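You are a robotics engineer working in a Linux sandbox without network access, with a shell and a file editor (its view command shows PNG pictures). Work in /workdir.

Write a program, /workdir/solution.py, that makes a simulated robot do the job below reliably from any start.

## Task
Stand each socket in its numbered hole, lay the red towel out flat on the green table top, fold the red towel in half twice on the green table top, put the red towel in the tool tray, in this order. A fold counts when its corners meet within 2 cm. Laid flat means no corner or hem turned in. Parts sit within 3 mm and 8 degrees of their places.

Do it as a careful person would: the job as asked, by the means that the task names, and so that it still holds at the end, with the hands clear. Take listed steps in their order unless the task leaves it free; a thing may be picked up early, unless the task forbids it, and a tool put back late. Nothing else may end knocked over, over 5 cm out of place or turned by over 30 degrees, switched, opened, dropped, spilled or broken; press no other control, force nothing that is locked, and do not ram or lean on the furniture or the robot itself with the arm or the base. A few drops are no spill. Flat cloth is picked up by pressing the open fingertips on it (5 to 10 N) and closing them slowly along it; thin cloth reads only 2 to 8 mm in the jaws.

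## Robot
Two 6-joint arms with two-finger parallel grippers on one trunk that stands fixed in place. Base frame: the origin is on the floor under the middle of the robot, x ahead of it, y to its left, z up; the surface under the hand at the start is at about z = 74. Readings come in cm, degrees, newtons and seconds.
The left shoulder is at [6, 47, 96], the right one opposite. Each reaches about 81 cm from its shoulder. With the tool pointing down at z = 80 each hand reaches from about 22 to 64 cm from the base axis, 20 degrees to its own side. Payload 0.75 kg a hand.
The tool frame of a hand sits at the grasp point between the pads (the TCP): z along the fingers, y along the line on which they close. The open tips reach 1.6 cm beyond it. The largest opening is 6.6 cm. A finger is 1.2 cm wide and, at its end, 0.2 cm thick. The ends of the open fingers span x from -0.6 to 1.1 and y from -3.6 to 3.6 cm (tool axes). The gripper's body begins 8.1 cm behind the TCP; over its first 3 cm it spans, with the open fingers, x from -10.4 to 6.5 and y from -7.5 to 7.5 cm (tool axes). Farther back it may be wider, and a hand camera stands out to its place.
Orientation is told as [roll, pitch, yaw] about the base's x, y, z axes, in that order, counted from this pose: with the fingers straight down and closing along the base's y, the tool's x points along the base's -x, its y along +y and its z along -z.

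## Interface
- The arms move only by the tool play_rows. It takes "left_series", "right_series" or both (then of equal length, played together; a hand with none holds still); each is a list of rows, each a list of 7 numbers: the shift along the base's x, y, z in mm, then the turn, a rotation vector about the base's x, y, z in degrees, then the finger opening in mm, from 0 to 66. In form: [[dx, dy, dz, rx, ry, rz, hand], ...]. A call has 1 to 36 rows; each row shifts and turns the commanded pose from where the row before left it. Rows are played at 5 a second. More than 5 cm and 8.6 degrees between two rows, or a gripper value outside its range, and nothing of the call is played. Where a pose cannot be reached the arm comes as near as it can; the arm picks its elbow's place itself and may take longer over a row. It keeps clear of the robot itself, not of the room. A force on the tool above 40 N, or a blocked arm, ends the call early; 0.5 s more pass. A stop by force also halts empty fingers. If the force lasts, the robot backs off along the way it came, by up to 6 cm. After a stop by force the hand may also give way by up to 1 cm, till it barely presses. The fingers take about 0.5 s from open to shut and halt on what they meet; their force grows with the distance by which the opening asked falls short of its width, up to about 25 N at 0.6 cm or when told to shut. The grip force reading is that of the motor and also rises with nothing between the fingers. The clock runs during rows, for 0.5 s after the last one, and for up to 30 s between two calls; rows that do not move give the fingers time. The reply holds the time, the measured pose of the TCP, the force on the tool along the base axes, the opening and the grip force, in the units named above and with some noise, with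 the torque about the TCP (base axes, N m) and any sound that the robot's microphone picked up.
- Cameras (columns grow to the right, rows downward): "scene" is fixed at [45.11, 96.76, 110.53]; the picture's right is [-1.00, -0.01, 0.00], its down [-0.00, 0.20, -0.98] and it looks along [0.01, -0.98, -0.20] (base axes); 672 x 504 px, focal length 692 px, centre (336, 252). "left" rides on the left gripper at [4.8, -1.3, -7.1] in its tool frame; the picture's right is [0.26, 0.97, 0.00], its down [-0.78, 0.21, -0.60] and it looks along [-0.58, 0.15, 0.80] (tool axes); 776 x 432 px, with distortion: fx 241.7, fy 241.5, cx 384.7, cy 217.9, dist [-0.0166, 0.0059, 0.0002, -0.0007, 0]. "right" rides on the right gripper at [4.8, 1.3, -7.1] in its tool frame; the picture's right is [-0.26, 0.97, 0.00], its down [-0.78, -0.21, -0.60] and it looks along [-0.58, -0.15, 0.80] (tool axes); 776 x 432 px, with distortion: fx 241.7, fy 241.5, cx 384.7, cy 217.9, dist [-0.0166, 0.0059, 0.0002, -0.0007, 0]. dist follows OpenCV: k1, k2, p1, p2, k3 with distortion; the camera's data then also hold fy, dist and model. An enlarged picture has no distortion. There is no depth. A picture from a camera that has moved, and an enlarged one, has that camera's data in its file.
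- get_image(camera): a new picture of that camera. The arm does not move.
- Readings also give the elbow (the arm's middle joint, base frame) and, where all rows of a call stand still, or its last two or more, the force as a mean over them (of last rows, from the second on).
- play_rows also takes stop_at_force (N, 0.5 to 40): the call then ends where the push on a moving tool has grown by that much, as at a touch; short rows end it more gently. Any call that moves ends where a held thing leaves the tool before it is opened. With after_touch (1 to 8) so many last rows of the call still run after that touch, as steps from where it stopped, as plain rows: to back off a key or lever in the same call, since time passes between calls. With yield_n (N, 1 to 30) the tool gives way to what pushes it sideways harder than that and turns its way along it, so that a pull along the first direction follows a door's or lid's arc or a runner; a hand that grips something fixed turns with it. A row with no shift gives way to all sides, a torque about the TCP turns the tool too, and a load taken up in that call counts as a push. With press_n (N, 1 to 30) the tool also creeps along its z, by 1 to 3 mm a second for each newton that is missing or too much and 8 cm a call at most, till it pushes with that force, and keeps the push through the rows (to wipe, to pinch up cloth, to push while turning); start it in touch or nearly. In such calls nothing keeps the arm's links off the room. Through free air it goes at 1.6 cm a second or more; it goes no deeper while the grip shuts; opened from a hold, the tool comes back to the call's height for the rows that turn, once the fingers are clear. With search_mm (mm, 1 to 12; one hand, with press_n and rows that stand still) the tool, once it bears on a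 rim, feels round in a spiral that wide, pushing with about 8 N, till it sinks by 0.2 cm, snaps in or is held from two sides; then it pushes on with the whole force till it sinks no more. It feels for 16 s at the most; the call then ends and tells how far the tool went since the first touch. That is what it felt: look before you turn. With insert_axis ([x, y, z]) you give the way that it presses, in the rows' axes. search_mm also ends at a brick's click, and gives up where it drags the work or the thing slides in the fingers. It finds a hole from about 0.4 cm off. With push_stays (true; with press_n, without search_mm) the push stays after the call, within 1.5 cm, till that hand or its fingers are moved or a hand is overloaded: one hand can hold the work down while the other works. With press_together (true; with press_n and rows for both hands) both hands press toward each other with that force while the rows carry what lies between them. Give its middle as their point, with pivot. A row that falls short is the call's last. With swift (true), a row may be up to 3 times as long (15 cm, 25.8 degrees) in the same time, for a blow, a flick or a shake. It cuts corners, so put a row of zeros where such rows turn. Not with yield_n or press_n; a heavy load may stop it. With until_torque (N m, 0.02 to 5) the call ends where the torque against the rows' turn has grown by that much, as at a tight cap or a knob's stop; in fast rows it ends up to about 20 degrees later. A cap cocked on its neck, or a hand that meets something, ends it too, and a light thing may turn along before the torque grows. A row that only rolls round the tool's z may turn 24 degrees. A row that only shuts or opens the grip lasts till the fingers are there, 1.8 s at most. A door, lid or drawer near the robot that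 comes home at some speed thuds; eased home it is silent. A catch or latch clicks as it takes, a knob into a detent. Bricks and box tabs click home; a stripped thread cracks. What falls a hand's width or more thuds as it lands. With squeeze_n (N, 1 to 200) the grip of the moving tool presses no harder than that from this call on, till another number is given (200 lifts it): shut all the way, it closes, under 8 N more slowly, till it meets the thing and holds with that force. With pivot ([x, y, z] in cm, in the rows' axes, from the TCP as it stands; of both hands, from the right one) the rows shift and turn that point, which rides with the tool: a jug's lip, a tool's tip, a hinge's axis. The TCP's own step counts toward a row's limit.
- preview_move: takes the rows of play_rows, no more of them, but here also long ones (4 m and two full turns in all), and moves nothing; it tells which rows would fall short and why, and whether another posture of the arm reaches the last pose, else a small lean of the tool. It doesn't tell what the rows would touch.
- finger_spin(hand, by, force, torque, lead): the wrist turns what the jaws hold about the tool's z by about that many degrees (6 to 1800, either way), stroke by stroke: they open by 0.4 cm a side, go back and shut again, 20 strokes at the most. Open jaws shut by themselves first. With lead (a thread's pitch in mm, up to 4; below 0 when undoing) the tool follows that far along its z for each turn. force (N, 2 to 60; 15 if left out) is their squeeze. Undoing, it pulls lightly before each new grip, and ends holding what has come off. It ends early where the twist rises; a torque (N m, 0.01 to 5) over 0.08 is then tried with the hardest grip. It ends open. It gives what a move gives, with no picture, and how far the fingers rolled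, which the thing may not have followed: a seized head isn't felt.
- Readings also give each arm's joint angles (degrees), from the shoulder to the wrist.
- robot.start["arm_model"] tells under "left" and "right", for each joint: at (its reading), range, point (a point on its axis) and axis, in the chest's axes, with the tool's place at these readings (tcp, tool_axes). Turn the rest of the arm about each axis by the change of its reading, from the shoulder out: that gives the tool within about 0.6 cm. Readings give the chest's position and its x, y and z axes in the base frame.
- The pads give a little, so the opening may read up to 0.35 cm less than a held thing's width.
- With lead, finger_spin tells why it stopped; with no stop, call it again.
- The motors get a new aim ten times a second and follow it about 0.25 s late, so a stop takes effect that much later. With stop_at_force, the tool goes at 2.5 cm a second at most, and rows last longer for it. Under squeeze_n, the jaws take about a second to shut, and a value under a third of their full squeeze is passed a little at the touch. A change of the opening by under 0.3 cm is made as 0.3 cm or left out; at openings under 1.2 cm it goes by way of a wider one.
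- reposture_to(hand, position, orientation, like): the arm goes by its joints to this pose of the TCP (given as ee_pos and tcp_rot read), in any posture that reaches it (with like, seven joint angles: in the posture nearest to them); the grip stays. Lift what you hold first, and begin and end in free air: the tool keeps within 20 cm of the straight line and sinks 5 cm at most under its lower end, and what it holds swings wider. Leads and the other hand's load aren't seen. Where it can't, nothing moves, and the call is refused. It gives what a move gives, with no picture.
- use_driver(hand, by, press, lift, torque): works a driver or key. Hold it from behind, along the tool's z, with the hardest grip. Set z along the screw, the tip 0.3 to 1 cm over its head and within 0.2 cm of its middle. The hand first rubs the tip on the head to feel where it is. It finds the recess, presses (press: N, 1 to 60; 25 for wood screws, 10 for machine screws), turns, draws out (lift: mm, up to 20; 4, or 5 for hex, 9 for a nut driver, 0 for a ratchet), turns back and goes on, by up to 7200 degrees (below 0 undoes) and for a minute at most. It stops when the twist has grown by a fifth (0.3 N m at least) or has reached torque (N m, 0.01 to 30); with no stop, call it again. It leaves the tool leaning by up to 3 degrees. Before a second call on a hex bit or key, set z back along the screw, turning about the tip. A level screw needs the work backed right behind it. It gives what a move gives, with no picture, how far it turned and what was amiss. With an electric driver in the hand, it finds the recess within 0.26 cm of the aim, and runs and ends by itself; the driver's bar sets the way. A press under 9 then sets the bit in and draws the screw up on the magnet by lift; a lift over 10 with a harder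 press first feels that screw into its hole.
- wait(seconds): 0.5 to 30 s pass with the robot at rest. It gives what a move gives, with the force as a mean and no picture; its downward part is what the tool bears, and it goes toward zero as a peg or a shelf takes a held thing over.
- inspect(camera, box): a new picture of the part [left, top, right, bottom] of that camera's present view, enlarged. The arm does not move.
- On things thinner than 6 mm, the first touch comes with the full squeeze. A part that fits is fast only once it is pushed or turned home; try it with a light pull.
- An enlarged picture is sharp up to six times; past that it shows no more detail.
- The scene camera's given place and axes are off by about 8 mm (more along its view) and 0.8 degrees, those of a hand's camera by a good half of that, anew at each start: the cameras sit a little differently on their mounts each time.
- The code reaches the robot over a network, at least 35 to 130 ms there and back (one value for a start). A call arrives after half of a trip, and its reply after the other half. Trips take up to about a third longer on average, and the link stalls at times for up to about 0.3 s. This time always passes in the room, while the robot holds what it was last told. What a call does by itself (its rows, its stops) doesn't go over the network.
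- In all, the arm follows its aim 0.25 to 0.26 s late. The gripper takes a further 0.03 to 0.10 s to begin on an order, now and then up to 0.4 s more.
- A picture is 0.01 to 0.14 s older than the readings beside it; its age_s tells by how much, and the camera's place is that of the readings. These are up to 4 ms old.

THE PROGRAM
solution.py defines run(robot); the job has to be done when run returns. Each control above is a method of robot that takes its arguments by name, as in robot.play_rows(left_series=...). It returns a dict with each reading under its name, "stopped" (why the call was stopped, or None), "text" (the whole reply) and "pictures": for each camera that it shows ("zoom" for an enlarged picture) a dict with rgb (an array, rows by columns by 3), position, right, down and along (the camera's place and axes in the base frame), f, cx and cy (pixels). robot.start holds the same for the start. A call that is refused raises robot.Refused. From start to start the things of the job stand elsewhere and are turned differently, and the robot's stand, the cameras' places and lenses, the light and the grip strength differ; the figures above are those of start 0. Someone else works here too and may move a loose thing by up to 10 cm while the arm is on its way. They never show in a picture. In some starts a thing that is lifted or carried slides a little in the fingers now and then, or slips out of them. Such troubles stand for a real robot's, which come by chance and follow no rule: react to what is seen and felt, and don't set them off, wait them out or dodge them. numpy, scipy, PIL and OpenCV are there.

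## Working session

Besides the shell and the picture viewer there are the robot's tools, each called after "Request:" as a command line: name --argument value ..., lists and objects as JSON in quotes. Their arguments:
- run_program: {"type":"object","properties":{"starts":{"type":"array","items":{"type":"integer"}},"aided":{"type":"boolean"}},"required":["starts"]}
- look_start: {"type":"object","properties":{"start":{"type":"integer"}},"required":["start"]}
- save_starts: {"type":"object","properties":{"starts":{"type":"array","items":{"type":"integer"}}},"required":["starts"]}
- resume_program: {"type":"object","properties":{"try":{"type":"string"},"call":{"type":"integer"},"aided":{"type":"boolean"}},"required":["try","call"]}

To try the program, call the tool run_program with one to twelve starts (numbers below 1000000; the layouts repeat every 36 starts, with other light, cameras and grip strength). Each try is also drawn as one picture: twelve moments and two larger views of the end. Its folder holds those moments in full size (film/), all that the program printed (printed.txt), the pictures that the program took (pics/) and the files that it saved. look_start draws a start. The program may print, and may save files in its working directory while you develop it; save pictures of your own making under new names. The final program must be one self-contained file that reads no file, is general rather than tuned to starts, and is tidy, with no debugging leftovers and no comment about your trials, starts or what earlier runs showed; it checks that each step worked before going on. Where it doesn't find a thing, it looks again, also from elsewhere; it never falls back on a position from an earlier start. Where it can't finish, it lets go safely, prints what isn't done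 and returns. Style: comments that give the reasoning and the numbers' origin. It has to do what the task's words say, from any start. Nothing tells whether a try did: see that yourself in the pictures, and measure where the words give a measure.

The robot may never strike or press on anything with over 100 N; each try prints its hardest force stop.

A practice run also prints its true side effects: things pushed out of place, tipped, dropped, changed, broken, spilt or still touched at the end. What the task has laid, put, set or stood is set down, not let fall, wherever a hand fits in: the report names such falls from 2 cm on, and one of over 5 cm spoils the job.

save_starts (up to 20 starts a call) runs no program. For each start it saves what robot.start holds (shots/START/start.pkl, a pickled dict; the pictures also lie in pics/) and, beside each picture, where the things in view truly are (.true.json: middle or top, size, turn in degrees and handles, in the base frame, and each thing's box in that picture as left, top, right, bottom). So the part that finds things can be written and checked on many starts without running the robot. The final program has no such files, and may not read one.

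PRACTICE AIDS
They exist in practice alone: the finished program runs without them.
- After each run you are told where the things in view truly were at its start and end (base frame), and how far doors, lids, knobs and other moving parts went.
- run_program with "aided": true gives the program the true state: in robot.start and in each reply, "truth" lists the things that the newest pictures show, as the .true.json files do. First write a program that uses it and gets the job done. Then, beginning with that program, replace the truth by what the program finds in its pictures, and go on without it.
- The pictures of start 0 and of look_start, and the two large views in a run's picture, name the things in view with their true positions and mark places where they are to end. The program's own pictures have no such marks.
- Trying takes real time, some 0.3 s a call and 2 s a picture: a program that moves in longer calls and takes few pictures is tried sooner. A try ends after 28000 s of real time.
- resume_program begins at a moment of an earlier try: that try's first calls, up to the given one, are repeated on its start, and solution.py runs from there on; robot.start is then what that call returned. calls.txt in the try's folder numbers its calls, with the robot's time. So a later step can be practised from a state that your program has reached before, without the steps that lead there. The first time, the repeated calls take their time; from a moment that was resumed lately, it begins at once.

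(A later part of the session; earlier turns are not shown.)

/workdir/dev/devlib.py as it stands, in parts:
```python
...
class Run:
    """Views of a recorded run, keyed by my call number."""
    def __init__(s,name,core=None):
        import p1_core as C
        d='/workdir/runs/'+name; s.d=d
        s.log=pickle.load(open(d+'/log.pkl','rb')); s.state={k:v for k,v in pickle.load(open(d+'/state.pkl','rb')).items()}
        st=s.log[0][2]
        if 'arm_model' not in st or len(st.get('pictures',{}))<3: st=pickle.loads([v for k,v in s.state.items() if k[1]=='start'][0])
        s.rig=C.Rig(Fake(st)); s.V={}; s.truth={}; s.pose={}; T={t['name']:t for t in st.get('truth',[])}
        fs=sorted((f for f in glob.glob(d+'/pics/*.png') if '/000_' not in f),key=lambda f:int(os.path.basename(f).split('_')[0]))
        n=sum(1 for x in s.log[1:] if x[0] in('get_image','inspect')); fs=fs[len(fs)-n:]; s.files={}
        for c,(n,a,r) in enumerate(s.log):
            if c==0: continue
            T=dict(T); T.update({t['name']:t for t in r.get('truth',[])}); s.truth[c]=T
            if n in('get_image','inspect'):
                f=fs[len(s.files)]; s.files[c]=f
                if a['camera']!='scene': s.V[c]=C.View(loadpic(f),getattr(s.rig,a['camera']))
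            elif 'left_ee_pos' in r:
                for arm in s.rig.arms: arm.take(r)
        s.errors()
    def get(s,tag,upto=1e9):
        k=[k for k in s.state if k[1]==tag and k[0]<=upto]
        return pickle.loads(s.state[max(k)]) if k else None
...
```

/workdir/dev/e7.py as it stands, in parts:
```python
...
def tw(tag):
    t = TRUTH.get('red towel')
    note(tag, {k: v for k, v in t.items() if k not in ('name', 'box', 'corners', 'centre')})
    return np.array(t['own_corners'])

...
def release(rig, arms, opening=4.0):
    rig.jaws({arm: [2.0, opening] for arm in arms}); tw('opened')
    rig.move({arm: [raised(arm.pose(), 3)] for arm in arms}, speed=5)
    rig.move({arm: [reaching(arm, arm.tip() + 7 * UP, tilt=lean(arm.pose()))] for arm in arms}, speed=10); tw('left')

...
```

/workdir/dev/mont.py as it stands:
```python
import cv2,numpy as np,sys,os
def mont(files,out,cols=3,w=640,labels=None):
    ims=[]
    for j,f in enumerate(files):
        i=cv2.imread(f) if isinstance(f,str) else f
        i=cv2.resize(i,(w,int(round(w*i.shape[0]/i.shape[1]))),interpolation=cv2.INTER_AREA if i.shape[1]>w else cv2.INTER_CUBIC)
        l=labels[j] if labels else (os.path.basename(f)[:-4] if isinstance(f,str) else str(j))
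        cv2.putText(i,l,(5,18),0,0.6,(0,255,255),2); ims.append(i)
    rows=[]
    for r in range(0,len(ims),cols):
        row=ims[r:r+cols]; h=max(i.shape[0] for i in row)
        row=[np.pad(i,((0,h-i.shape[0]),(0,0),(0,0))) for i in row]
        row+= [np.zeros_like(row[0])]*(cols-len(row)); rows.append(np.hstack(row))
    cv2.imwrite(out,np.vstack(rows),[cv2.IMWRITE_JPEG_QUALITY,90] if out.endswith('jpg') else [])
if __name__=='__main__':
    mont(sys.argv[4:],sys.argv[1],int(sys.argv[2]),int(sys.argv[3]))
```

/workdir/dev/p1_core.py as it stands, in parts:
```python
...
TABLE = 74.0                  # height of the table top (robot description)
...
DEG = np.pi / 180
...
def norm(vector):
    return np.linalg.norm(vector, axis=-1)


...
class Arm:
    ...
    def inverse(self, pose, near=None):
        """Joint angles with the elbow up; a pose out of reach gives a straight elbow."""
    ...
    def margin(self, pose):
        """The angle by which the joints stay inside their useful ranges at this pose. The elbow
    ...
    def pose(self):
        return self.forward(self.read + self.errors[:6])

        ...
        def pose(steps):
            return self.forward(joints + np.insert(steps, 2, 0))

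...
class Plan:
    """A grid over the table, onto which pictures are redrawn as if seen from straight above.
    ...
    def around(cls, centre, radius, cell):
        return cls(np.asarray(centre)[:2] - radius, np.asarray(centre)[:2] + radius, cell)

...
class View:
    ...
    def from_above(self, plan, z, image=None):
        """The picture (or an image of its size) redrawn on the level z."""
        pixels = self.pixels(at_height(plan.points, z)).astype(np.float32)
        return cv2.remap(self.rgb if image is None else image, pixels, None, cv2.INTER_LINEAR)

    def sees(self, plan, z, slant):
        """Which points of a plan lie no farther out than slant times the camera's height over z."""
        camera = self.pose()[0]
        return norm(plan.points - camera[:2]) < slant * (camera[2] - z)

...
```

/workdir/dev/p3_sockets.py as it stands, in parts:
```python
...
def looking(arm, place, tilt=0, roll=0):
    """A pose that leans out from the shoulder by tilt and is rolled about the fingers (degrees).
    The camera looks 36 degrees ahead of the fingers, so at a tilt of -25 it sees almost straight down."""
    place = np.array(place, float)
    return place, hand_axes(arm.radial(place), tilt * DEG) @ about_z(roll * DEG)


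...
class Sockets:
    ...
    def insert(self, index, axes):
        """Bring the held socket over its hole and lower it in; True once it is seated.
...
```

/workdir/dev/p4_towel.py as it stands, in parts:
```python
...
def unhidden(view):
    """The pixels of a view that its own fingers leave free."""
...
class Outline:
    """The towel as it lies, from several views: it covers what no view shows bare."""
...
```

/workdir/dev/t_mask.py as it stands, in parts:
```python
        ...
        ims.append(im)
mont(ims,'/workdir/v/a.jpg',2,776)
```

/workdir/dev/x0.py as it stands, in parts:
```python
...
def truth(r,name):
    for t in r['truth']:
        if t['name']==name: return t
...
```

Request:
run_program --starts '[0,4,17,29,3,16]' --aided true

```text
start 0: the program ran to its end; ended at 108 s after 68 calls; force stops 0; side effects: none; picture: runs/011_start0/film.png
truly, at the start (base frame, cm): socket block middle [77.5, -44.6, 75.3], turned 77.0 degrees; thirteen millimetre socket middle [54.6, -42.2, 76.3], turned -2.0 degrees; seventeen millimetre socket middle [38.7, -52.1, 76.3], turned -2.0 degrees; nineteen millimetre socket middle [46.9, -46.9, 76.3], turned -2.0 degrees; twenty-two millimetre socket middle [54.2, -52.6, 76.3], turned -2.0 degrees; twenty-seven millimetre socket middle [39.6, -41.6, 76.3], turned -2.0 degrees; red towel middle [54.6, -22.7, 75.8], its own corners [[49.1, -19.0, 74.1], [43.8, -29.2, 75.4], [61.3, -28.1, 74.1], [65.0, -9.6, 74.1]], 32% lying open; green table top top [65.0, 7.7, 74.0], turned 90.0 degrees; tray top [47.4, -46.9, 74.4], turned -2.0 degrees; tool tray middle [47.4, -46.9, 75.1], turned -2.0 degrees
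truly, at the end (base frame, cm): socket block middle [77.5, -44.6, 75.3], turned 77.0 degrees; thirteen millimetre socket middle [54.6, -42.2, 76.3], turned -2.0 degrees; seventeen millimetre socket middle [38.7, -52.1, 76.3], turned -2.0 degrees; nineteen millimetre socket middle [46.9, -46.9, 76.3], turned -2.0 degrees; twenty-two millimetre socket middle [54.2, -52.6, 76.3], turned -2.0 degrees; twenty-seven millimetre socket middle [39.6, -41.6, 76.3], turned -2.0 degrees; red towel middle [47.5, 21.9, 75.5], its own corners [[48.5, 21.6, 74.1], [50.4, 7.5, 74.1], [54.2, 20.2, 74.4], [35.1, 22.7, 76.5]], 31% lying open; green table top top [65.0, 7.7, 74.0], turned 90.0 degrees; tray top [47.4, -46.9, 74.4], turned -2.0 degrees; tool tray middle [47.4, -46.9, 75.1], turned -2.0 degrees
~~^^^^^^^^^^^^^^^^^
  File "solution.py", line 1460, in job
    pinch(rig, {rig.right: p}); carry(rig, {rig.right: [(*p, 82), (42, 8, 80), (42, 8, 74.6)]}); release(rig, [rig.right])
    ~~~~~^^^^^^^^^^^^^^^^^^^^^
  File "solution.py", line 1382, in pinch
    high = {arm: reaching(arm, at_height(p, TABLE + 8), tilt=lean(poses[arm])) for arm, p in spots.items()}
                                                             ~~~~^^^^^^^^^^^^
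  File "solution.py", line 1320, in lean
    return np.arccos(-pose[1][2, 2])
                      ~~~~^^^
TypeError: 'NoneType' object is not subscriptable

calls 68 t 107.9 wall 315

start 4: the program ran to its end; ended at 160 s after 87 calls; force stops 1, the hardest at 44 N; side effects: none; picture: runs/011_start4/film.png
truly, at the start (base frame, cm): socket block middle [73.0, -40.4, 75.3], turned -86.0 degrees; thirteen millimetre socket middle [44.8, -53.2, 76.3], turned -89.0 degrees; seventeen millimetre socket middle [34.0, -37.9, 76.3], turned -89.0 degrees; nineteen millimetre socket middle [39.6, -45.8, 76.3], turned -89.0 degrees; twenty-two millimetre socket middle [34.3, -53.4, 76.3], turned -89.0 degrees; twenty-seven millimetre socket middle [44.5, -38.2, 76.3], turned -89.0 degrees; red towel middle [50.0, -18.5, 75.8], its own corners [[46.1, -19.2, 74.1], [46.7, -30.9, 77.6], [51.9, -28.3, 74.7], [57.9, -5.7, 74.1]], 28% lying open; green table top top [60.0, 7.7, 74.0], turned 90.0 degrees; tray top [39.6, -46.3, 74.4], turned -89.0 degrees; tool tray middle [39.6, -46.3, 75.1], turned -89.0 degrees
truly, at the end (base frame, cm): socket block middle [73.0, -40.4, 75.3], turned -86.0 degrees; thirteen millimetre socket middle [44.8, -53.2, 76.3], turned -89.0 degrees; seventeen millimetre socket middle [34.0, -37.9, 76.3], turned -89.0 degrees; nineteen millimetre socket middle [39.6, -45.8, 76.3], turned -89.0 degrees; twenty-two millimetre socket middle [34.3, -53.4, 76.3], turned -89.0 degrees; twenty-seven millimetre socket middle [44.5, -38.2, 76.3], turned -89.0 degrees; red towel middle [34.3, -2.3, 75.0], its own corners [[52.8, -3.9, 74.1], [33.8, -25.3, 74.1], [29.3, -5.2, 74.1], [36.2, 14.4, 74.7]], 56% lying open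; green table top top [60.0, 7.7, 74.0], turned 90.0 degrees; tool tray middle [39.6, -46.3, 75.1], turned -89.0 degrees
calls 87 t 159.6 wall 490

start 17: the program ran to its end; ended at 163 s after 96 calls; force stops 0; side effects: none; picture: runs/011_start17/film.png
truly, at the start (base frame, cm): socket block middle [77.7, -43.9, 75.3], turned 27.0 degrees; thirteen millimetre socket middle [45.5, -55.3, 76.3], turned -90.0 degrees; seventeen millimetre socket middle [35.0, -39.8, 76.3], turned -90.0 degrees; nineteen millimetre socket middle [40.5, -47.8, 76.3], turned -90.0 degrees; twenty-two millimetre socket middle [35.0, -55.3, 76.3], turned -90.0 degrees; twenty-seven millimetre socket middle [45.5, -40.3, 76.3], turned -90.0 degrees; red towel middle [50.3, -14.3, 75.7], its own corners [[45.7, -14.0, 74.1], [46.1, -26.3, 77.6], [56.5, -22.7, 74.1], [57.2, -2.6, 74.1]], 29% lying open; green table top top [60.0, 7.7, 74.0], turned 90.0 degrees; tray top [40.5, -48.3, 74.4], turned -90.0 degrees; tool tray middle [40.5, -48.3, 75.1], turned -90.0 degrees
truly, at the end (base frame, cm): socket block middle [77.7, -43.9, 75.3], turned 27.0 degrees; thirteen millimetre socket middle [45.5, -55.3, 76.3], turned -90.0 degrees; seventeen millimetre socket middle [35.0, -39.8, 76.3], turned -90.0 degrees; nineteen millimetre socket middle [40.5, -47.8, 76.3], turned -90.0 degrees; twenty-two millimetre socket middle [35.0, -55.3, 76.3], turned -90.0 degrees; twenty-seven millimetre socket middle [45.5, -40.3, 76.3], turned -90.0 degrees; red towel middle [41.5, -1.2, 74.3], its own corners [[35.5, -19.0, 74.3], [52.8, -21.2, 74.1], [48.5, 16.7, 74.1], [36.7, 17.7, 74.3]], 73% lying open; green table top top [60.0, 7.7, 74.0], turned 90.0 degrees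; tray top [40.5, -48.3, 74.4], turned -90.0 degrees; tool tray middle [40.5, -48.3, 75.1], turned -90.0 degrees
calls 96 t 162.6 wall 518

start 29: the program ran to its end; ended at 119 s after 69 calls; force stops 0; side effects: none; picture: runs/011_start29/film.png
truly, at the start (base frame, cm): socket block middle [62.9, -51.2, 75.3], turned 99.0 degrees; thirteen millimetre socket middle [45.1, -54.2, 76.3], turned -90.0 degrees; seventeen millimetre socket middle [34.7, -38.6, 76.3], turned -90.0 degrees; nineteen millimetre socket middle [40.1, -46.7, 76.3], turned -90.0 degrees; twenty-two millimetre socket middle [34.6, -54.1, 76.3], turned -90.0 degrees; twenty-seven millimetre socket middle [45.2, -39.2, 76.3], turned -90.0 degrees; red towel middle [46.8, -17.8, 75.7], its own corners [[43.7, -14.5, 74.1], [35.4, -24.3, 77.6], [47.2, -32.4, 74.1], [61.9, -10.4, 74.1]], 36% lying open; green table top top [60.0, 7.7, 74.0], turned 90.0 degrees; tray top [40.1, -47.2, 74.4], turned -90.0 degrees; tool tray middle [40.1, -47.2, 75.1], turned -90.0 degrees
truly, at the end (base frame, cm): socket block middle [62.9, -51.2, 75.3], turned 99.0 degrees; thirteen millimetre socket middle [45.1, -54.2, 76.3], turned -90.0 degrees; seventeen millimetre socket middle [34.7, -38.6, 76.3], turned -90.0 degrees; nineteen millimetre socket middle [40.1, -46.7, 76.3], turned -90.0 degrees; twenty-two millimetre socket middle [34.6, -54.1, 76.3], turned -90.0 degrees; twenty-seven millimetre socket middle [45.2, -39.2, 76.3], turned -90.0 degrees; red towel middle [48.1, 23.2, 75.5], its own corners [[46.8, 33.8, 74.1], [49.6, 7.5, 74.1], [53.1, 24.0, 75.1], [36.4, 24.2, 75.4]], 35% lying open; green table top top [60.0, 7.7, 74.0], turned 90.0 degrees; tool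 tray middle [40.1, -47.2, 75.1], turned -90.0 degrees
~~^^^^^^^^^^^^^^^^^
  File "solution.py", line 1460, in job
    pinch(rig, {rig.right: p}); carry(rig, {rig.right: [(*p, 82), (42, 8, 80), (42, 8, 74.6)]}); release(rig, [rig.right])
    ~~~~~^^^^^^^^^^^^^^^^^^^^^
  File "solution.py", line 1382, in pinch
    high = {arm: reaching(arm, at_height(p, TABLE + 8), tilt=lean(poses[arm])) for arm, p in spots.items()}
                                                             ~~~~^^^^^^^^^^^^
  File "solution.py", line 1320, in lean
    return np.arccos(-pose[1][2, 2])
                      ~~~~^^^
TypeError: 'NoneType' object is not subscriptable

calls 69 t 118.2 wall 341

start 3: the program ran to its end; ended at 153 s after 87 calls; force stops 0; side effects: none; picture: runs/011_start3/film.png
truly, at the start (base frame, cm): socket block middle [72.7, -42.4, 75.3], turned 158.0 degrees; thirteen millimetre socket middle [44.3, -54.1, 76.3], turned -91.0 degrees; seventeen millimetre socket middle [34.1, -38.4, 76.3], turned -91.0 degrees; nineteen millimetre socket middle [39.5, -46.5, 76.3], turned -91.0 degrees; twenty-two millimetre socket middle [33.8, -53.9, 76.3], turned -91.0 degrees; twenty-seven millimetre socket middle [44.6, -39.1, 76.3], turned -91.0 degrees; red towel middle [46.3, -16.9, 75.9], its own corners [[43.7, -12.4, 74.1], [35.2, -22.7, 77.5], [46.1, -32.2, 74.1], [60.1, -9.3, 74.1]], 34% lying open; green table top top [60.0, 7.7, 74.0], turned 90.0 degrees; tray top [39.5, -47.0, 74.4], turned -91.0 degrees; tool tray middle [39.5, -47.0, 75.1], turned -91.0 degrees
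truly, at the end (base frame, cm): socket block middle [72.7, -42.4, 75.3], turned 158.0 degrees; thirteen millimetre socket middle [44.3, -54.1, 76.3], turned -91.0 degrees; seventeen millimetre socket middle [34.1, -38.4, 76.3], turned -91.0 degrees; nineteen millimetre socket middle [39.5, -46.5, 76.3], turned -91.0 degrees; twenty-seven millimetre socket middle [44.6, -39.1, 76.3], turned -91.0 degrees; red towel middle [36.1, 2.7, 74.7], its own corners [[30.5, 20.9, 74.1], [51.9, 3.1, 74.4], [34.5, -19.9, 75.6], [37.7, 1.8, 74.9]], 43% lying open; green table top top [60.0, 7.7, 74.0], turned 90.0 degrees; tool tray middle [39.5, -47.0, 75.1], turned -91.0 degrees
calls 87 t 153.1 wall 448

start 16: the program ran to its end; ended at 183 s after 97 calls; force stops 0; side effects: shop towel is still touched; picture: runs/011_start16/film.png
truly, at the start (base frame, cm): socket block middle [75.0, -50.1, 75.3], turned -178.0 degrees; thirteen millimetre socket middle [43.1, -55.2, 76.3], turned -91.0 degrees; seventeen millimetre socket middle [32.8, -39.6, 76.3], turned -91.0 degrees; nineteen millimetre socket middle [38.2, -47.6, 76.3], turned -91.0 degrees; twenty-two millimetre socket middle [32.6, -55.1, 76.3], turned -91.0 degrees; twenty-seven millimetre socket middle [43.3, -40.2, 76.3], turned -91.0 degrees; red towel middle [51.2, -15.2, 75.7], its own corners [[46.8, -16.0, 74.1], [44.7, -26.1, 77.6], [50.4, -23.3, 74.1], [60.2, -6.3, 74.1]], 28% lying open; green table top top [60.0, 7.7, 74.0], turned 90.0 degrees; tray top [38.2, -48.1, 74.4], turned -91.0 degrees; tool tray middle [38.2, -48.1, 75.1], turned -91.0 degrees
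truly, at the end (base frame, cm): socket block middle [75.0, -50.1, 75.3], turned -178.0 degrees; thirteen millimetre socket middle [43.1, -55.2, 76.3], turned -91.0 degrees; seventeen millimetre socket middle [32.8, -39.6, 76.3], turned -91.0 degrees; nineteen millimetre socket middle [38.2, -47.6, 76.3], turned -91.0 degrees; twenty-two millimetre socket middle [32.6, -55.1, 76.3], turned -91.0 degrees; twenty-seven millimetre socket middle [43.3, -40.2, 76.3], turned -91.0 degrees; red towel middle [49.3, 9.6, 79.9], its own corners [[39.1, 1.9, 74.3], [46.4, -7.8, 74.1], [47.5, 21.8, 74.1], [54.4, 16.1, 97.2]], 36% lying open; green table top top [60.0, 7.7, 74.0], turned 90.0 degrees; tray top [38.2, -48.1, 74.4], turned -91.0 degrees; tool tray middle [38.2, -48.1, 75.1], turned -91.0 degrees
calls 97 t 182.5 wall 664
```

```bash
cd /workdir/dev; cat > t_out.py <<'E'
from devlib import *
from p4_towel import *
from mont import mont
import sys
def outlines(r):
    cs=sorted(r.V); res=[]
    for (c,tag) in sorted(r.state):
        if tag=='outline':
            k=pickle.loads(r.state[(c,tag)])
            n=k[1] if isinstance(k[1],int) else (3 if not res else 4)
            res.append((c,[r.V[x] for x in cs if x<=c][-n:]))
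    return res
def top(views,centre,rad=27,z=74.2,cell=0.1):
    plan=Plan.around(centre,rad,cell); acc=0; W=0
    for v in views:
        cam=v.pose()[0]
        w=v.from_above(plan,z,np.float32(unhidden(v)))*np.exp(-(norm(plan.points-cam[:2])/(cam[2]-z))**2*6)+1e-30
        w=w.astype(np.float64)**4
        acc=acc+v.from_above(plan,z).astype(float)*v.arm.balance*w[...,None]; W=W+w
    im=np.clip(acc/W[...,None],0,255).astype(np.uint8)[::-1,::-1,::-1].copy()
    n=im.shape[0]
    def px(p):
        q=(np.asarray(p)[...,:2]-plan.low)/plan.cell; return (n-1-q[...,::-1]).round().astype(np.int32)
    return im,px
if __name__=='__main__':
    ims=[];lab=[]
    names=sorted(os.path.basename(p) for a in sys.argv[2:] for p in glob.glob('/workdir/runs/'+a+'*'))
    cols=int(sys.argv[1])
    for n in names:
        r=Run(n); row=0
        for c,views in outlines(r):
            o=Outline(views); im,px=top(views,o.middle)
            cv2.polylines(im,[px(o.line)],True,(255,255,255),1)
            t=r.truth[c].get('red towel')
            if t:
                for i,p in enumerate(t['own_corners']): cv2.putText(im,str(i),tuple(int(a) for a in px(p)+[-7,7]),0,0.8,(255,255,0),2)
            ims.append(im); lab.append('%s c%d a%d'%(n.replace('start',''),c,o.area)); row+=1
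        while row%cols: ims.append(np.zeros((540,540,3),np.uint8)); lab.append(''); row+=1
    mont(ims,'/workdir/v/a.jpg',cols,min(400,1600//cols),lab)
E
python3 t_out.py 4 011; grep -v "carried\|tips" ../runs/011_start17/notes.txt | cut -c1-220 | sed -n 3,48p
```

```text
[c23 t34 w70] OUTLINE area 274.66 middle [ 53.67 -13.27]
[c23 t34 w70] seen {'top_z': 81.0, 'own_corners': [[45.7, -14.0, 74.1], [46.1, -26.3, 77.6], [56.5, -22.7, 74.1], [57.2, -2.6, 74.1]], 'lies_open': 0.29}
[c23 t34 w70] choose {'top_z': 81.0, 'own_corners': [[45.7, -14.0, 74.1], [46.1, -26.3, 77.6], [56.5, -22.7, 74.1], [57.2, -2.6, 74.1]], 'lies_open': 0.29}
[c23 t34 w70] CHOSEN 31.52 (None, 1)
[c26 t41 w94] pressed left [46.25 -8.52] [46.9  -9.54 74.72] 30 [ 1.1 -1.2 11.9] right [ 46.66 -23.61] [ 47.93 -22.98  74.4 ] 13 [-6.7 -3.7 24.9]
[c27 t48 w147] shut 0.36 0.64
[c27 t48 w147] shut {'top_z': 80.8, 'own_corners': [[46.0, -14.6, 74.1], [46.3, -24.0, 75.5], [56.7, -22.7, 74.1], [57.3, -2.6, 74.1]], 'lies_open': 0.26}
[c28 t50 w160] lifted [46.19 -8.72 78.56] 0.34 [ 46.87 -23.52  78.36] 0.62
[c28 t50 w160] lifted {'top_z': 82.0, 'own_corners': [[44.6, -13.4, 74.5], [45.2, -24.9, 79.5], [56.8, -22.7, 74.1], [57.5, -2.3, 74.1]], 'lies_open': 0.28}
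[c29 t54 w179] hang {'top_z': 103.3, 'own_corners': [[52.0, 3.4, 85.5], [50.7, -9.7, 100.1], [58.4, 3.4, 76.9], [51.8, 15.9, 89.9]], 'lies_open': 0.17}
[c30 t55 w188] wider 18.20 gain 2.54 [ 10.5 -10.    3.1] [9.  7.9 2.5] 0.34 0.62
[c31 t56 w194] wider 20.61 gain 2.41 [ 9.  -7.3  3.6] [9.2 7.9 2.9] 0.34 0.62
[c32 t58 w200] wider 22.85 gain 2.24 [ 9.6 -8.3  2.4] [9.5 7.2 2.5] 0.34 0.60
[c33 t59 w210] wider 24.74 gain 1.90 [ 9.2 -8.7  2.5] [8.2 8.9 1.6] 0.34 0.44
[c34 t61 w221] wider 26.04 gain 1.30 [  8.5 -12.2   2.5] [ 8.1 12.2  2.4] 0.36 0.44
[c34 t61 w221] taut {'top_z': 103.9, 'own_corners': [[49.4, 3.6, 88.9], [50.0, -14.9, 100.0], [53.7, 5.3, 75.2], [50.8, 18.3, 89.1]], 'lies_open': 0.21}
[c37 t62 w231] eased 25.17
[c38 t65 w243] far {'top_z': 109.0, 'own_corners': [[68.5, 4.8, 92.7], [65.4, -14.1, 105.0], [70.2, 3.9, 80.7], [65.7, 19.6, 94.4]], 'lies_open': 0.18}
[c40 t70 w265] dragged {'top_z': 81.5, 'own_corners': [[40.7, 2.8, 74.1], [33.6, -14.5, 78.6], [62.6, 3.9, 74.1], [44.1, 21.7, 74.1]], 'lies_open': 0.53}
[c41 t72 w275] down {'top_z': 78.0, 'own_corners': [[38.2, 0.7, 74.1], [33.6, -14.2, 74.8], [62.7, 4.0, 74.1], [44.2, 21.8, 74.1]], 'lies_open': 0.56}
[c42 t78 w295] opened {'top_z': 77.7, 'own_corners': [[37.7, 0.0, 74.1], [34.7, -15.5, 76.6], [62.9, 4.2, 74.1], [44.2, 21.8, 74.1]], 'lies_open': 0.59}
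[c44 t81 w303] left {'top_z': 77.9, 'own_corners': [[37.5, -0.5, 74.1], [34.5, -15.5, 76.5], [62.9, 4.2, 74.1], [44.2, 21.8, 74.1]], 'lies_open': 0.6}
[c50 t86 w312] OUTLINE area 682.19 middle [42.79  4.33]
[c50 t86 w312] seen {'top_z': 77.9, 'own_corners': [[37.5, -0.5, 74.1], [34.5, -15.5, 76.5], [62.9, 4.2, 74.1], [44.2, 21.8, 74.1]], 'lies_open': 0.6}
[c50 t86 w312] choose {'top_z': 77.9, 'own_corners': [[37.5, -0.5, 74.1], [34.5, -15.5, 76.5], [62.9, 4.2, 74.1], [44.2, 21.8, 74.1]], 'lies_open': 0.6}
[c50 t86 w312] CHOSEN 156.76 (2, 1)
[c53 t92 w322] pressed left [60.62  5.3 ] [61.46  4.39 74.64] 30 [-5.1  4.1 12.5] right [ 35.05 -12.02] [ 36.   -10.83  74.35] 13 [-6.3 -5.1 25.1]
[c54 t100 w345] shut 0.28 0.48
[c54 t100 w345] shut {'top_z': 77.8, 'own_corners': [[37.8, -0.8, 74.1], [33.8, -13.5, 77.1], [62.8, 2.4, 74.3], [43.8, 22.5, 74.1]], 'lies_open': 0.6}
[c55 t102 w352] lifted [60.6   4.95 78.44] 0.26 [ 35.17 -11.86  78.19] 0.30
[c55 t102 w352] lifted {'top_z': 81.7, 'own_corners': [[37.8, -2.8, 74.1], [33.0, -14.2, 81.7], [61.9, 3.1, 77.9], [43.8, 22.5, 74.1]], 'lies_open': 0.61}
[c56 t105 w361] hang {'top_z': 102.7, 'own_corners': [[52.1, -17.9, 77.0], [48.9, -17.2, 102.5], [53.5, 13.2, 99.6], [51.4, 20.0, 76.9]], 'lies_open': 0.13}
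[c57 t106 w366] wider 30.94 gain 0.86 [  7.9 -11.2   1.2] [ 7.3 11.   1.6] 0.28 0.32
[c57 t106 w366] taut {'top_z': 102.3, 'own_corners': [[51.3, -18.0, 76.7], [48.6, -17.4, 102.3], [53.0, 13.7, 99.6], [51.3, 19.4, 76.6]], 'lies_open': 0.14}
[c60 t108 w372] eased 30.09
[c61 t111 w379] far {'top_z': 108.9, 'own_corners': [[67.9, -20.5, 83.8], [63.1, -17.2, 107.1], [68.6, 13.2, 105.5], [64.6, 17.2, 80.4]], 'lies_open': 0.14}
[c63 t116 w397] dragged {'top_z': 81.4, 'own_corners': [[53.6, -18.8, 74.1], [32.2, -17.6, 81.4], [36.0, 13.2, 77.8], [54.3, 20.1, 74.1]], 'lies_open': 0.73}
[c64 t118 w403] down {'top_z': 78.0, 'own_corners': [[54.0, -18.6, 74.1], [32.7, -17.1, 78.0], [36.2, 13.2, 74.1], [53.3, 20.5, 74.1]], 'lies_open': 0.72}
[c65 t119 w409] opened {'top_z': 78.5, 'own_corners': [[55.0, -18.2, 74.1], [35.5, -15.9, 78.5], [35.7, 12.8, 74.2], [52.0, 20.7, 74.1]], 'lies_open': 0.74}
[c67 t122 w416] left {'top_z': 78.5, 'own_corners': [[54.9, -18.2, 74.1], [35.6, -16.0, 78.5], [36.1, 14.9, 74.9], [52.0, 20.7, 74.1]], 'lies_open': 0.74}
[c73 t127 w425] OUTLINE area 851.58 middle [43.19  1.23]
[c73 t127 w425] seen {'top_z': 78.5, 'own_corners': [[54.9, -18.2, 74.1], [35.6, -16.0, 78.5], [36.1, 14.9, 74.9], [52.0, 20.7, 74.1]], 'lies_open': 0.74}
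[c73 t127 w425] choose {'top_z': 78.5, 'own_corners': [[54.9, -18.2, 74.1], [35.6, -16.0, 78.5], [36.1, 14.9, 74.9], [52.0, 20.7, 74.1]], 'lies_open': 0.74}
[c73 t127 w425] CHOSEN 161.58 (3, 0)
[c76 t134 w433] pressed left [50.61 19.47] [51.64 18.78 74.28] 13 [-6.7  3.5 21. ] right [ 53.51 -16.01] [ 54.51 -15.3   74.31] 12 [-6.9 -4.8 17.5]
[c77 t136 w441] shut 0.24 0.24
```

View /workdir/v/a.jpg

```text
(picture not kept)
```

```bash
cd /workdir/dev; python3 - <<'E'
from devlib import *
from mont import mont
ims=[];lab=[]
for n in ['011_start17','011_start16','011_start4']:
    r=Run(n)
    sc=[c for c in r.files if r.log[c][1]['camera']=='scene']
    c=sc[2] if n!='011_start4' else sc[0]
    for k in (c,c+1,[x for x in sc if x>c][0]):
        im=cv2.imread(r.files[k])
        if im.shape[1]==672: im=im[0:374]
        ims.append(im); lab.append(f'{n} {k}')
mont(ims,'/workdir/v/a.jpg',3,530,lab)
E
grep -h "pressed\|shut [0-9]\|STOP\|KEY" ../runs/011_start{4,16,0,29}/notes.txt | cut -c1-200; grep -h "wider" ../runs/011_start{4,16,3}/notes.txt | cut -c1-100 | awk '{print $1,$5,$7}' | tr '\n' ';'
```

```text
[c26 t42 w91] pressed right [ 48.79 -11.49] [ 49.59 -10.78  74.49] 12 [-7.2 -4.8 19.3]
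[c27 t53 w170] shut 0.29
[c41 t76 w241] pressed left [48.09 15.66] [49.18 14.9  74.36] 12 [-5.2  3.4 19.4] right [53.04 -6.55] [53.87 -5.73 74.49] 12 [-3.8 -3.2 16.6]
[c42 t84 w269] shut 0.26 0.50
[c65 t121 w369] STOPPED stopped in row 9 (left hand): the force on the tool passed its limit at 44 N (the readings are from after the stop); the commanded pose is now the measured one
[c65 t121 w369] pressed left [34.36 11.6 ] [34.8  11.04 74.36] 11 [-3.   3.3  7.5] right [ 63.82 -14.66] [ 64.59 -14.34  74.6 ] 22 [9.2 5.4 4.4]
[c66 t124 w380] shut 0.24 0.24
[c26 t40 w86] pressed left [47.92 -9.38] [ 48.6  -10.18  74.56] 37 [-5.5  7.5 14.4] right [ 45.29 -23.85] [ 46.52 -23.08  74.3 ] 12 [-8.5 -4.6 24.6]
[c27 t47 w135] shut 0.62 0.28
[c53 t96 w388] pressed left [60.6   7.28] [61.44  6.61 74.56] 27 [-3.1  2.7 13.6] right [ 36.31 -14.55] [ 37.28 -13.47  74.34] 13 [-7.1 -6.4 27.8]
[c54 t103 w414] shut 0.56 0.26
[c77 t143 w533] pressed left [50.87 21.26] [51.88 20.74 74.36] 12 [-6.6  4.1 22.8] right [ 55.29 -13.8 ] [ 56.12 -13.02  74.29] 13 [-7.7 -5.1 17. ]
[c78 t151 w554] shut 0.38 0.46
[c26 t39 w87] pressed right [ 52.37 -17.85] [ 53.46 -17.26  74.29] 12 [-6.3 -3.1 18.6]
[c27 t42 w104] shut 0.86
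[c41 t64 w172] pressed left [60.62 10.57] [61.22  9.99 74.44] 19 [-10.6   6.   17.7] right [ 53.94 -13.16] [ 54.61 -12.49  74.31] 12 [-8.5 -6.  18.1]
[c42 t71 w197] shut 0.51 0.00
[c26 t41 w90] pressed right [ 51.43 -13.28] [ 52.24 -12.43  74.37] 12 [-6.5 -6.2 17.7]
[c27 t49 w133] shut 0.45
[c41 t71 w201] pressed left [49.18 13.45] [49.96 12.81 74.3 ] 12 [-6.2  4.  19.8] right [ 49.48 -10.95] [ 50.29 -10.24  74.32] 12 [-5.4 -5.3 19.1]
[c42 t78 w229] shut 0.27 0.22
[c43 t81 w237] STOPPED stopped in row 5 (right hand): the held thing left the tool; the commanded pose is now the measured one
[c45 24.38 2.33;[c46 25.56 1.19;[c69 40.62 2.27;[c70 42.73 2.11;[c71 44.50 1.77;[c30 18.54 2.56;[c31 20.88 2.34;[c32 22.90 2.03;[c33 24.50 1.59;[c34 25.60 1.10;[c57 34.14 1.97;[c58 35.08 0.94;[c81 34.26 0.64;[c45 24.16 1.88;[c46 25.13 0.97;[c69 35.93 1.67;[c70 37.57 1.64;[c71 38.79 1.22;
```

View /workdir/v/a.jpg

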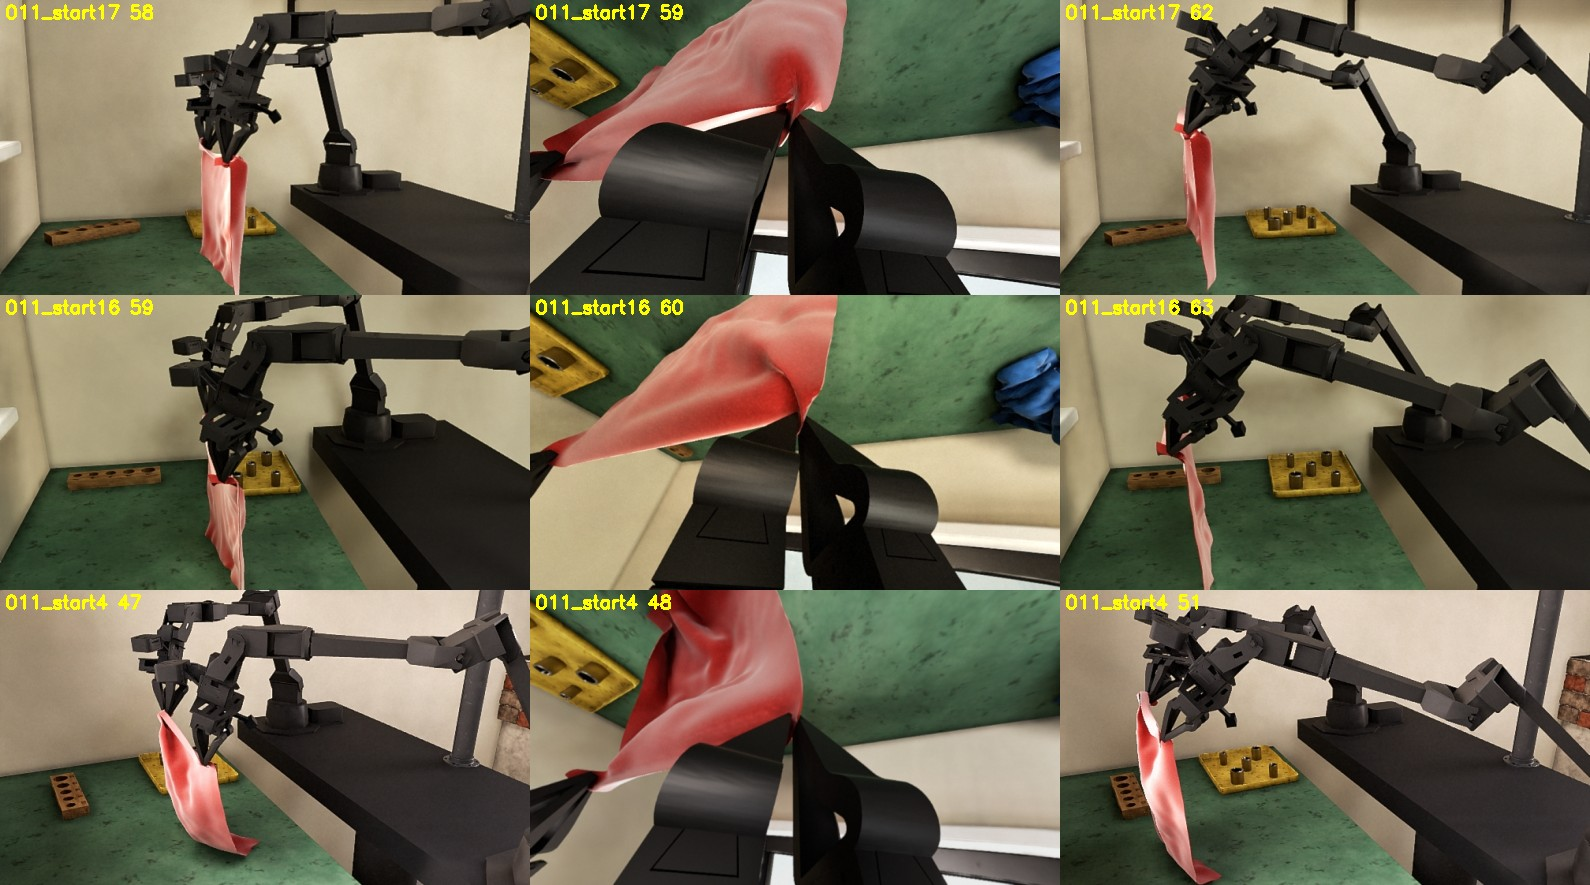

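```bash
cd /workdir/dev; python3 - <<'E'
from devlib import *
from mont import mont
r=Run('011_start16')
cs=sorted(r.files)[-4:]
ims=[cv2.imread(r.files[c]) for c in cs if r.log[c][1]['camera']=='left']
ims=[(255*(i/255.)**0.6).astype(np.uint8) for i in ims]
mont(ims,'/workdir/v/a.jpg',2,776)
E
grep -A8 "dragged" ../runs/011_start16/notes.txt | tail -9 | cut -c1-200; grep -i -o "towel[^\"]*" -r /workdir/start0/pics/000_scene.json | head -3; tail -5 ../runs/011_start16/calls.txt | cut -c1-200
```

```text
[c74 t137 w525] tips ([34.3, -17.6], 103, None) ([57.0, -15.3], 100, 0) ([52.2, 23.2], 100, 3) ([30.7, 18.9], 94, None)
--
[c87 t166 w611] dragged {'top_z': 80.8, 'own_corners': [[35.9, -16.0, 78.0], [51.2, -21.0, 74.1], [51.7, 18.2, 74.1], [35.2, 16.8, 78.9]], 'lies_open': 0.69}
[c88 t168 w619] carried True [ 0.06 -0.05  0.35] 0.34 [ 0.02 -0.08  0.22] 0.24
[c88 t168 w619] down {'top_z': 77.9, 'own_corners': [[36.0, -16.1, 74.5], [50.2, -21.3, 74.1], [51.3, 17.7, 74.1], [35.6, 16.4, 75.8]], 'lies_open': 0.7}
[c89 t175 w638] opened {'top_z': 76.2, 'own_corners': [[36.9, -17.0, 74.2], [49.5, -21.1, 74.1], [50.0, 18.2, 74.1], [35.5, 16.4, 76.2]], 'lies_open': 0.68}
[c91 t178 w647] left {'top_z': 85.4, 'own_corners': [[36.8, -15.7, 74.2], [48.8, -20.2, 74.1], [50.6, 19.0, 74.1], [36.5, 16.9, 84.8]], 'lies_open': 0.66}
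[c97 t182 w664] OUTLINE area 281.14 middle [41.75  3.06]
[c97 t182 w664] seen {'top_z': 98.3, 'own_corners': [[39.1, 1.9, 74.3], [46.4, -7.8, 74.1], [47.5, 21.8, 74.1], [54.4, 16.1, 97.2]], 'lies_open': 0.36}
93 180.3 s get_image
94 180.3 s get_image
95 182.5 s play_rows
96 182.5 s get_image
97 182.6 s get_image
```

View /workdir/v/a.jpg

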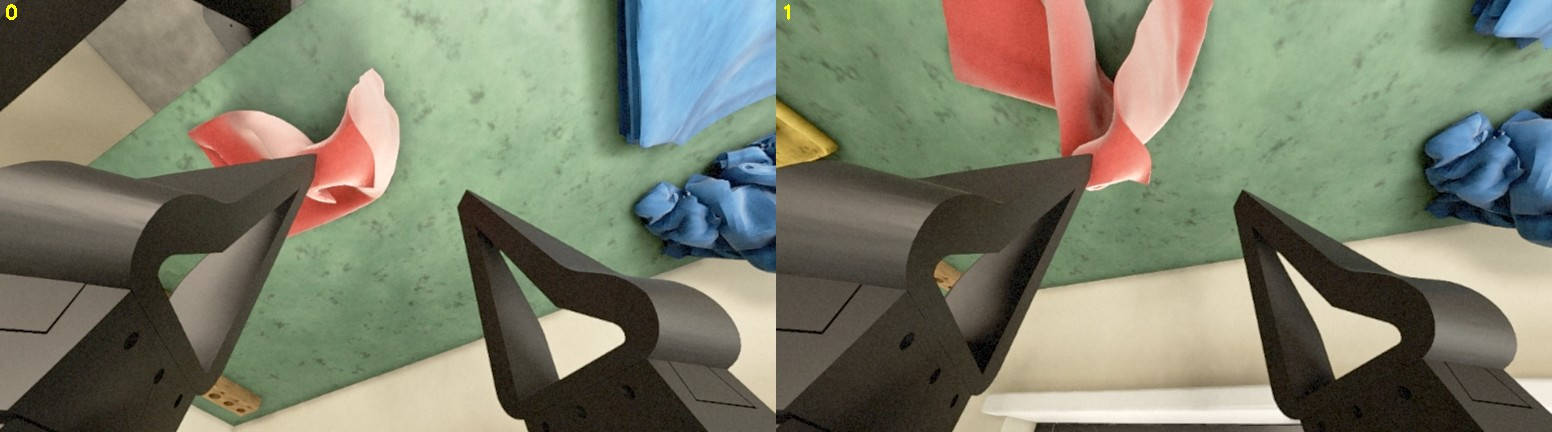

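```bash
cd /workdir/dev
cat > t_cov.py <<'E'
from devlib import *
from p4_towel import *
import copy
r=Run('011_start17'); rig=r.rig
for a in rig.arms: a.errors=np.zeros(12)
base={a:[v for v in r.V.values() if v.arm is a][0] for a in rig.arms}
free={a:unhidden(base[a]).astype(np.float32) for a in rig.arms}
plan=Plan((28,-30),(70,30),1.5)
def cov(a,stop,plan=plan):
    v=copy.copy(base[a]); pose=looking(a,*stop)
    if a.margin(pose)<4*DEG: return None
    v.read=a.inverse(pose)
    return (v.from_above(plan,TABLE,free[a])>0.99)&v.sees(plan,TABLE,1.1)
rng=np.random.default_rng(0); C=[]
for i in range(6000):
    st=((int(rng.integers(28,62)),int(rng.integers(14,30)),int(rng.choice([100,103,106]))),int(rng.integers(-4,8)*5),int(rng.integers(-4,5)*15))
    c=cov(rig.left,st)
    if c is not None: C.append((st,c))
M=np.array([c.astype(np.int8)+c[:,::-1] for _,c in C]); print(len(C))
best=[]
for i in np.argsort(-M.reshape(len(M),-1).sum(1))[:1500]:
    S=M+M[i]; sc=((S>=1)*2.+(S>=2)+0.3*(S>=3)).mean((1,2)); j=sc.argmax(); best.append((sc[j],i,j))
for sc,i,j in sorted(best)[::-1][:6]:
    S=M[i]+M[j]; print(round(sc,3),C[i][0],C[j][0],[(S>=k).mean().round(3) for k in (1,2,3,4)])
E
python3 t_cov.py; python3 - <<'E'
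import sys; sys.path.insert(0,'/workdir/dev')
from devlib import *
for n in ['011_start17','011_start16','011_start4','011_start3']:
    r=Run(n); d={}
    for c,t in r.truth.items():
        if 'red towel' in t:
            p=np.array(t['red towel']['own_corners'])
            for i in range(4):
                for j in range(i): d[j,i]=max(d.get((j,i),0),round(float(np.linalg.norm(p[i]-p[j])),1))
    print(n,d)
E
```

```text
4795
3.142 ((44, 16, 106), -5, 30) ((38, 14, 106), -5, -30) [np.float64(1.0), np.float64(0.966), np.float64(0.588), np.float64(0.041)]
3.142 ((38, 14, 106), -5, -30) ((44, 16, 106), -5, 30) [np.float64(1.0), np.float64(0.966), np.float64(0.588), np.float64(0.041)]
3.123 ((41, 14, 106), 10, -60) ((38, 14, 106), -5, -30) [np.float64(1.0), np.float64(0.986), np.float64(0.459), np.float64(0.005)]
3.122 ((43, 14, 103), -10, 30) ((38, 14, 106), -5, -30) [np.float64(1.0), np.float64(0.961), np.float64(0.538), np.float64(0.073)]
3.121 ((38, 16, 106), 15, -60) ((38, 14, 106), -5, -30) [np.float64(1.0), np.float64(0.989), np.float64(0.439), np.float64(0.009)]
3.119 ((43, 15, 106), -5, 45) ((38, 14, 106), -5, -30) [np.float64(1.0), np.float64(0.945), np.float64(0.582), np.float64(0.171)]
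011_start17 {(0, 1): 25.9, (0, 2): 44.1, (1, 2): 38.8, (0, 3): 39.1, (1, 3): 45.4, (2, 3): 27.7}
011_start16 {(0, 1): 25.7, (0, 2): 43.0, (1, 2): 39.3, (0, 3): 38.9, (1, 3): 45.7, (2, 3): 26.9}
011_start4 {(0, 1): 28.6, (0, 2): 36.7, (1, 2): 33.4, (0, 3): 33.5, (1, 3): 43.7, (2, 3): 28.7}
011_start3 {(0, 1): 29.1, (0, 2): 43.5, (1, 2): 31.8, (0, 3): 32.1, (1, 3): 41.9, (2, 3): 27.8}
```

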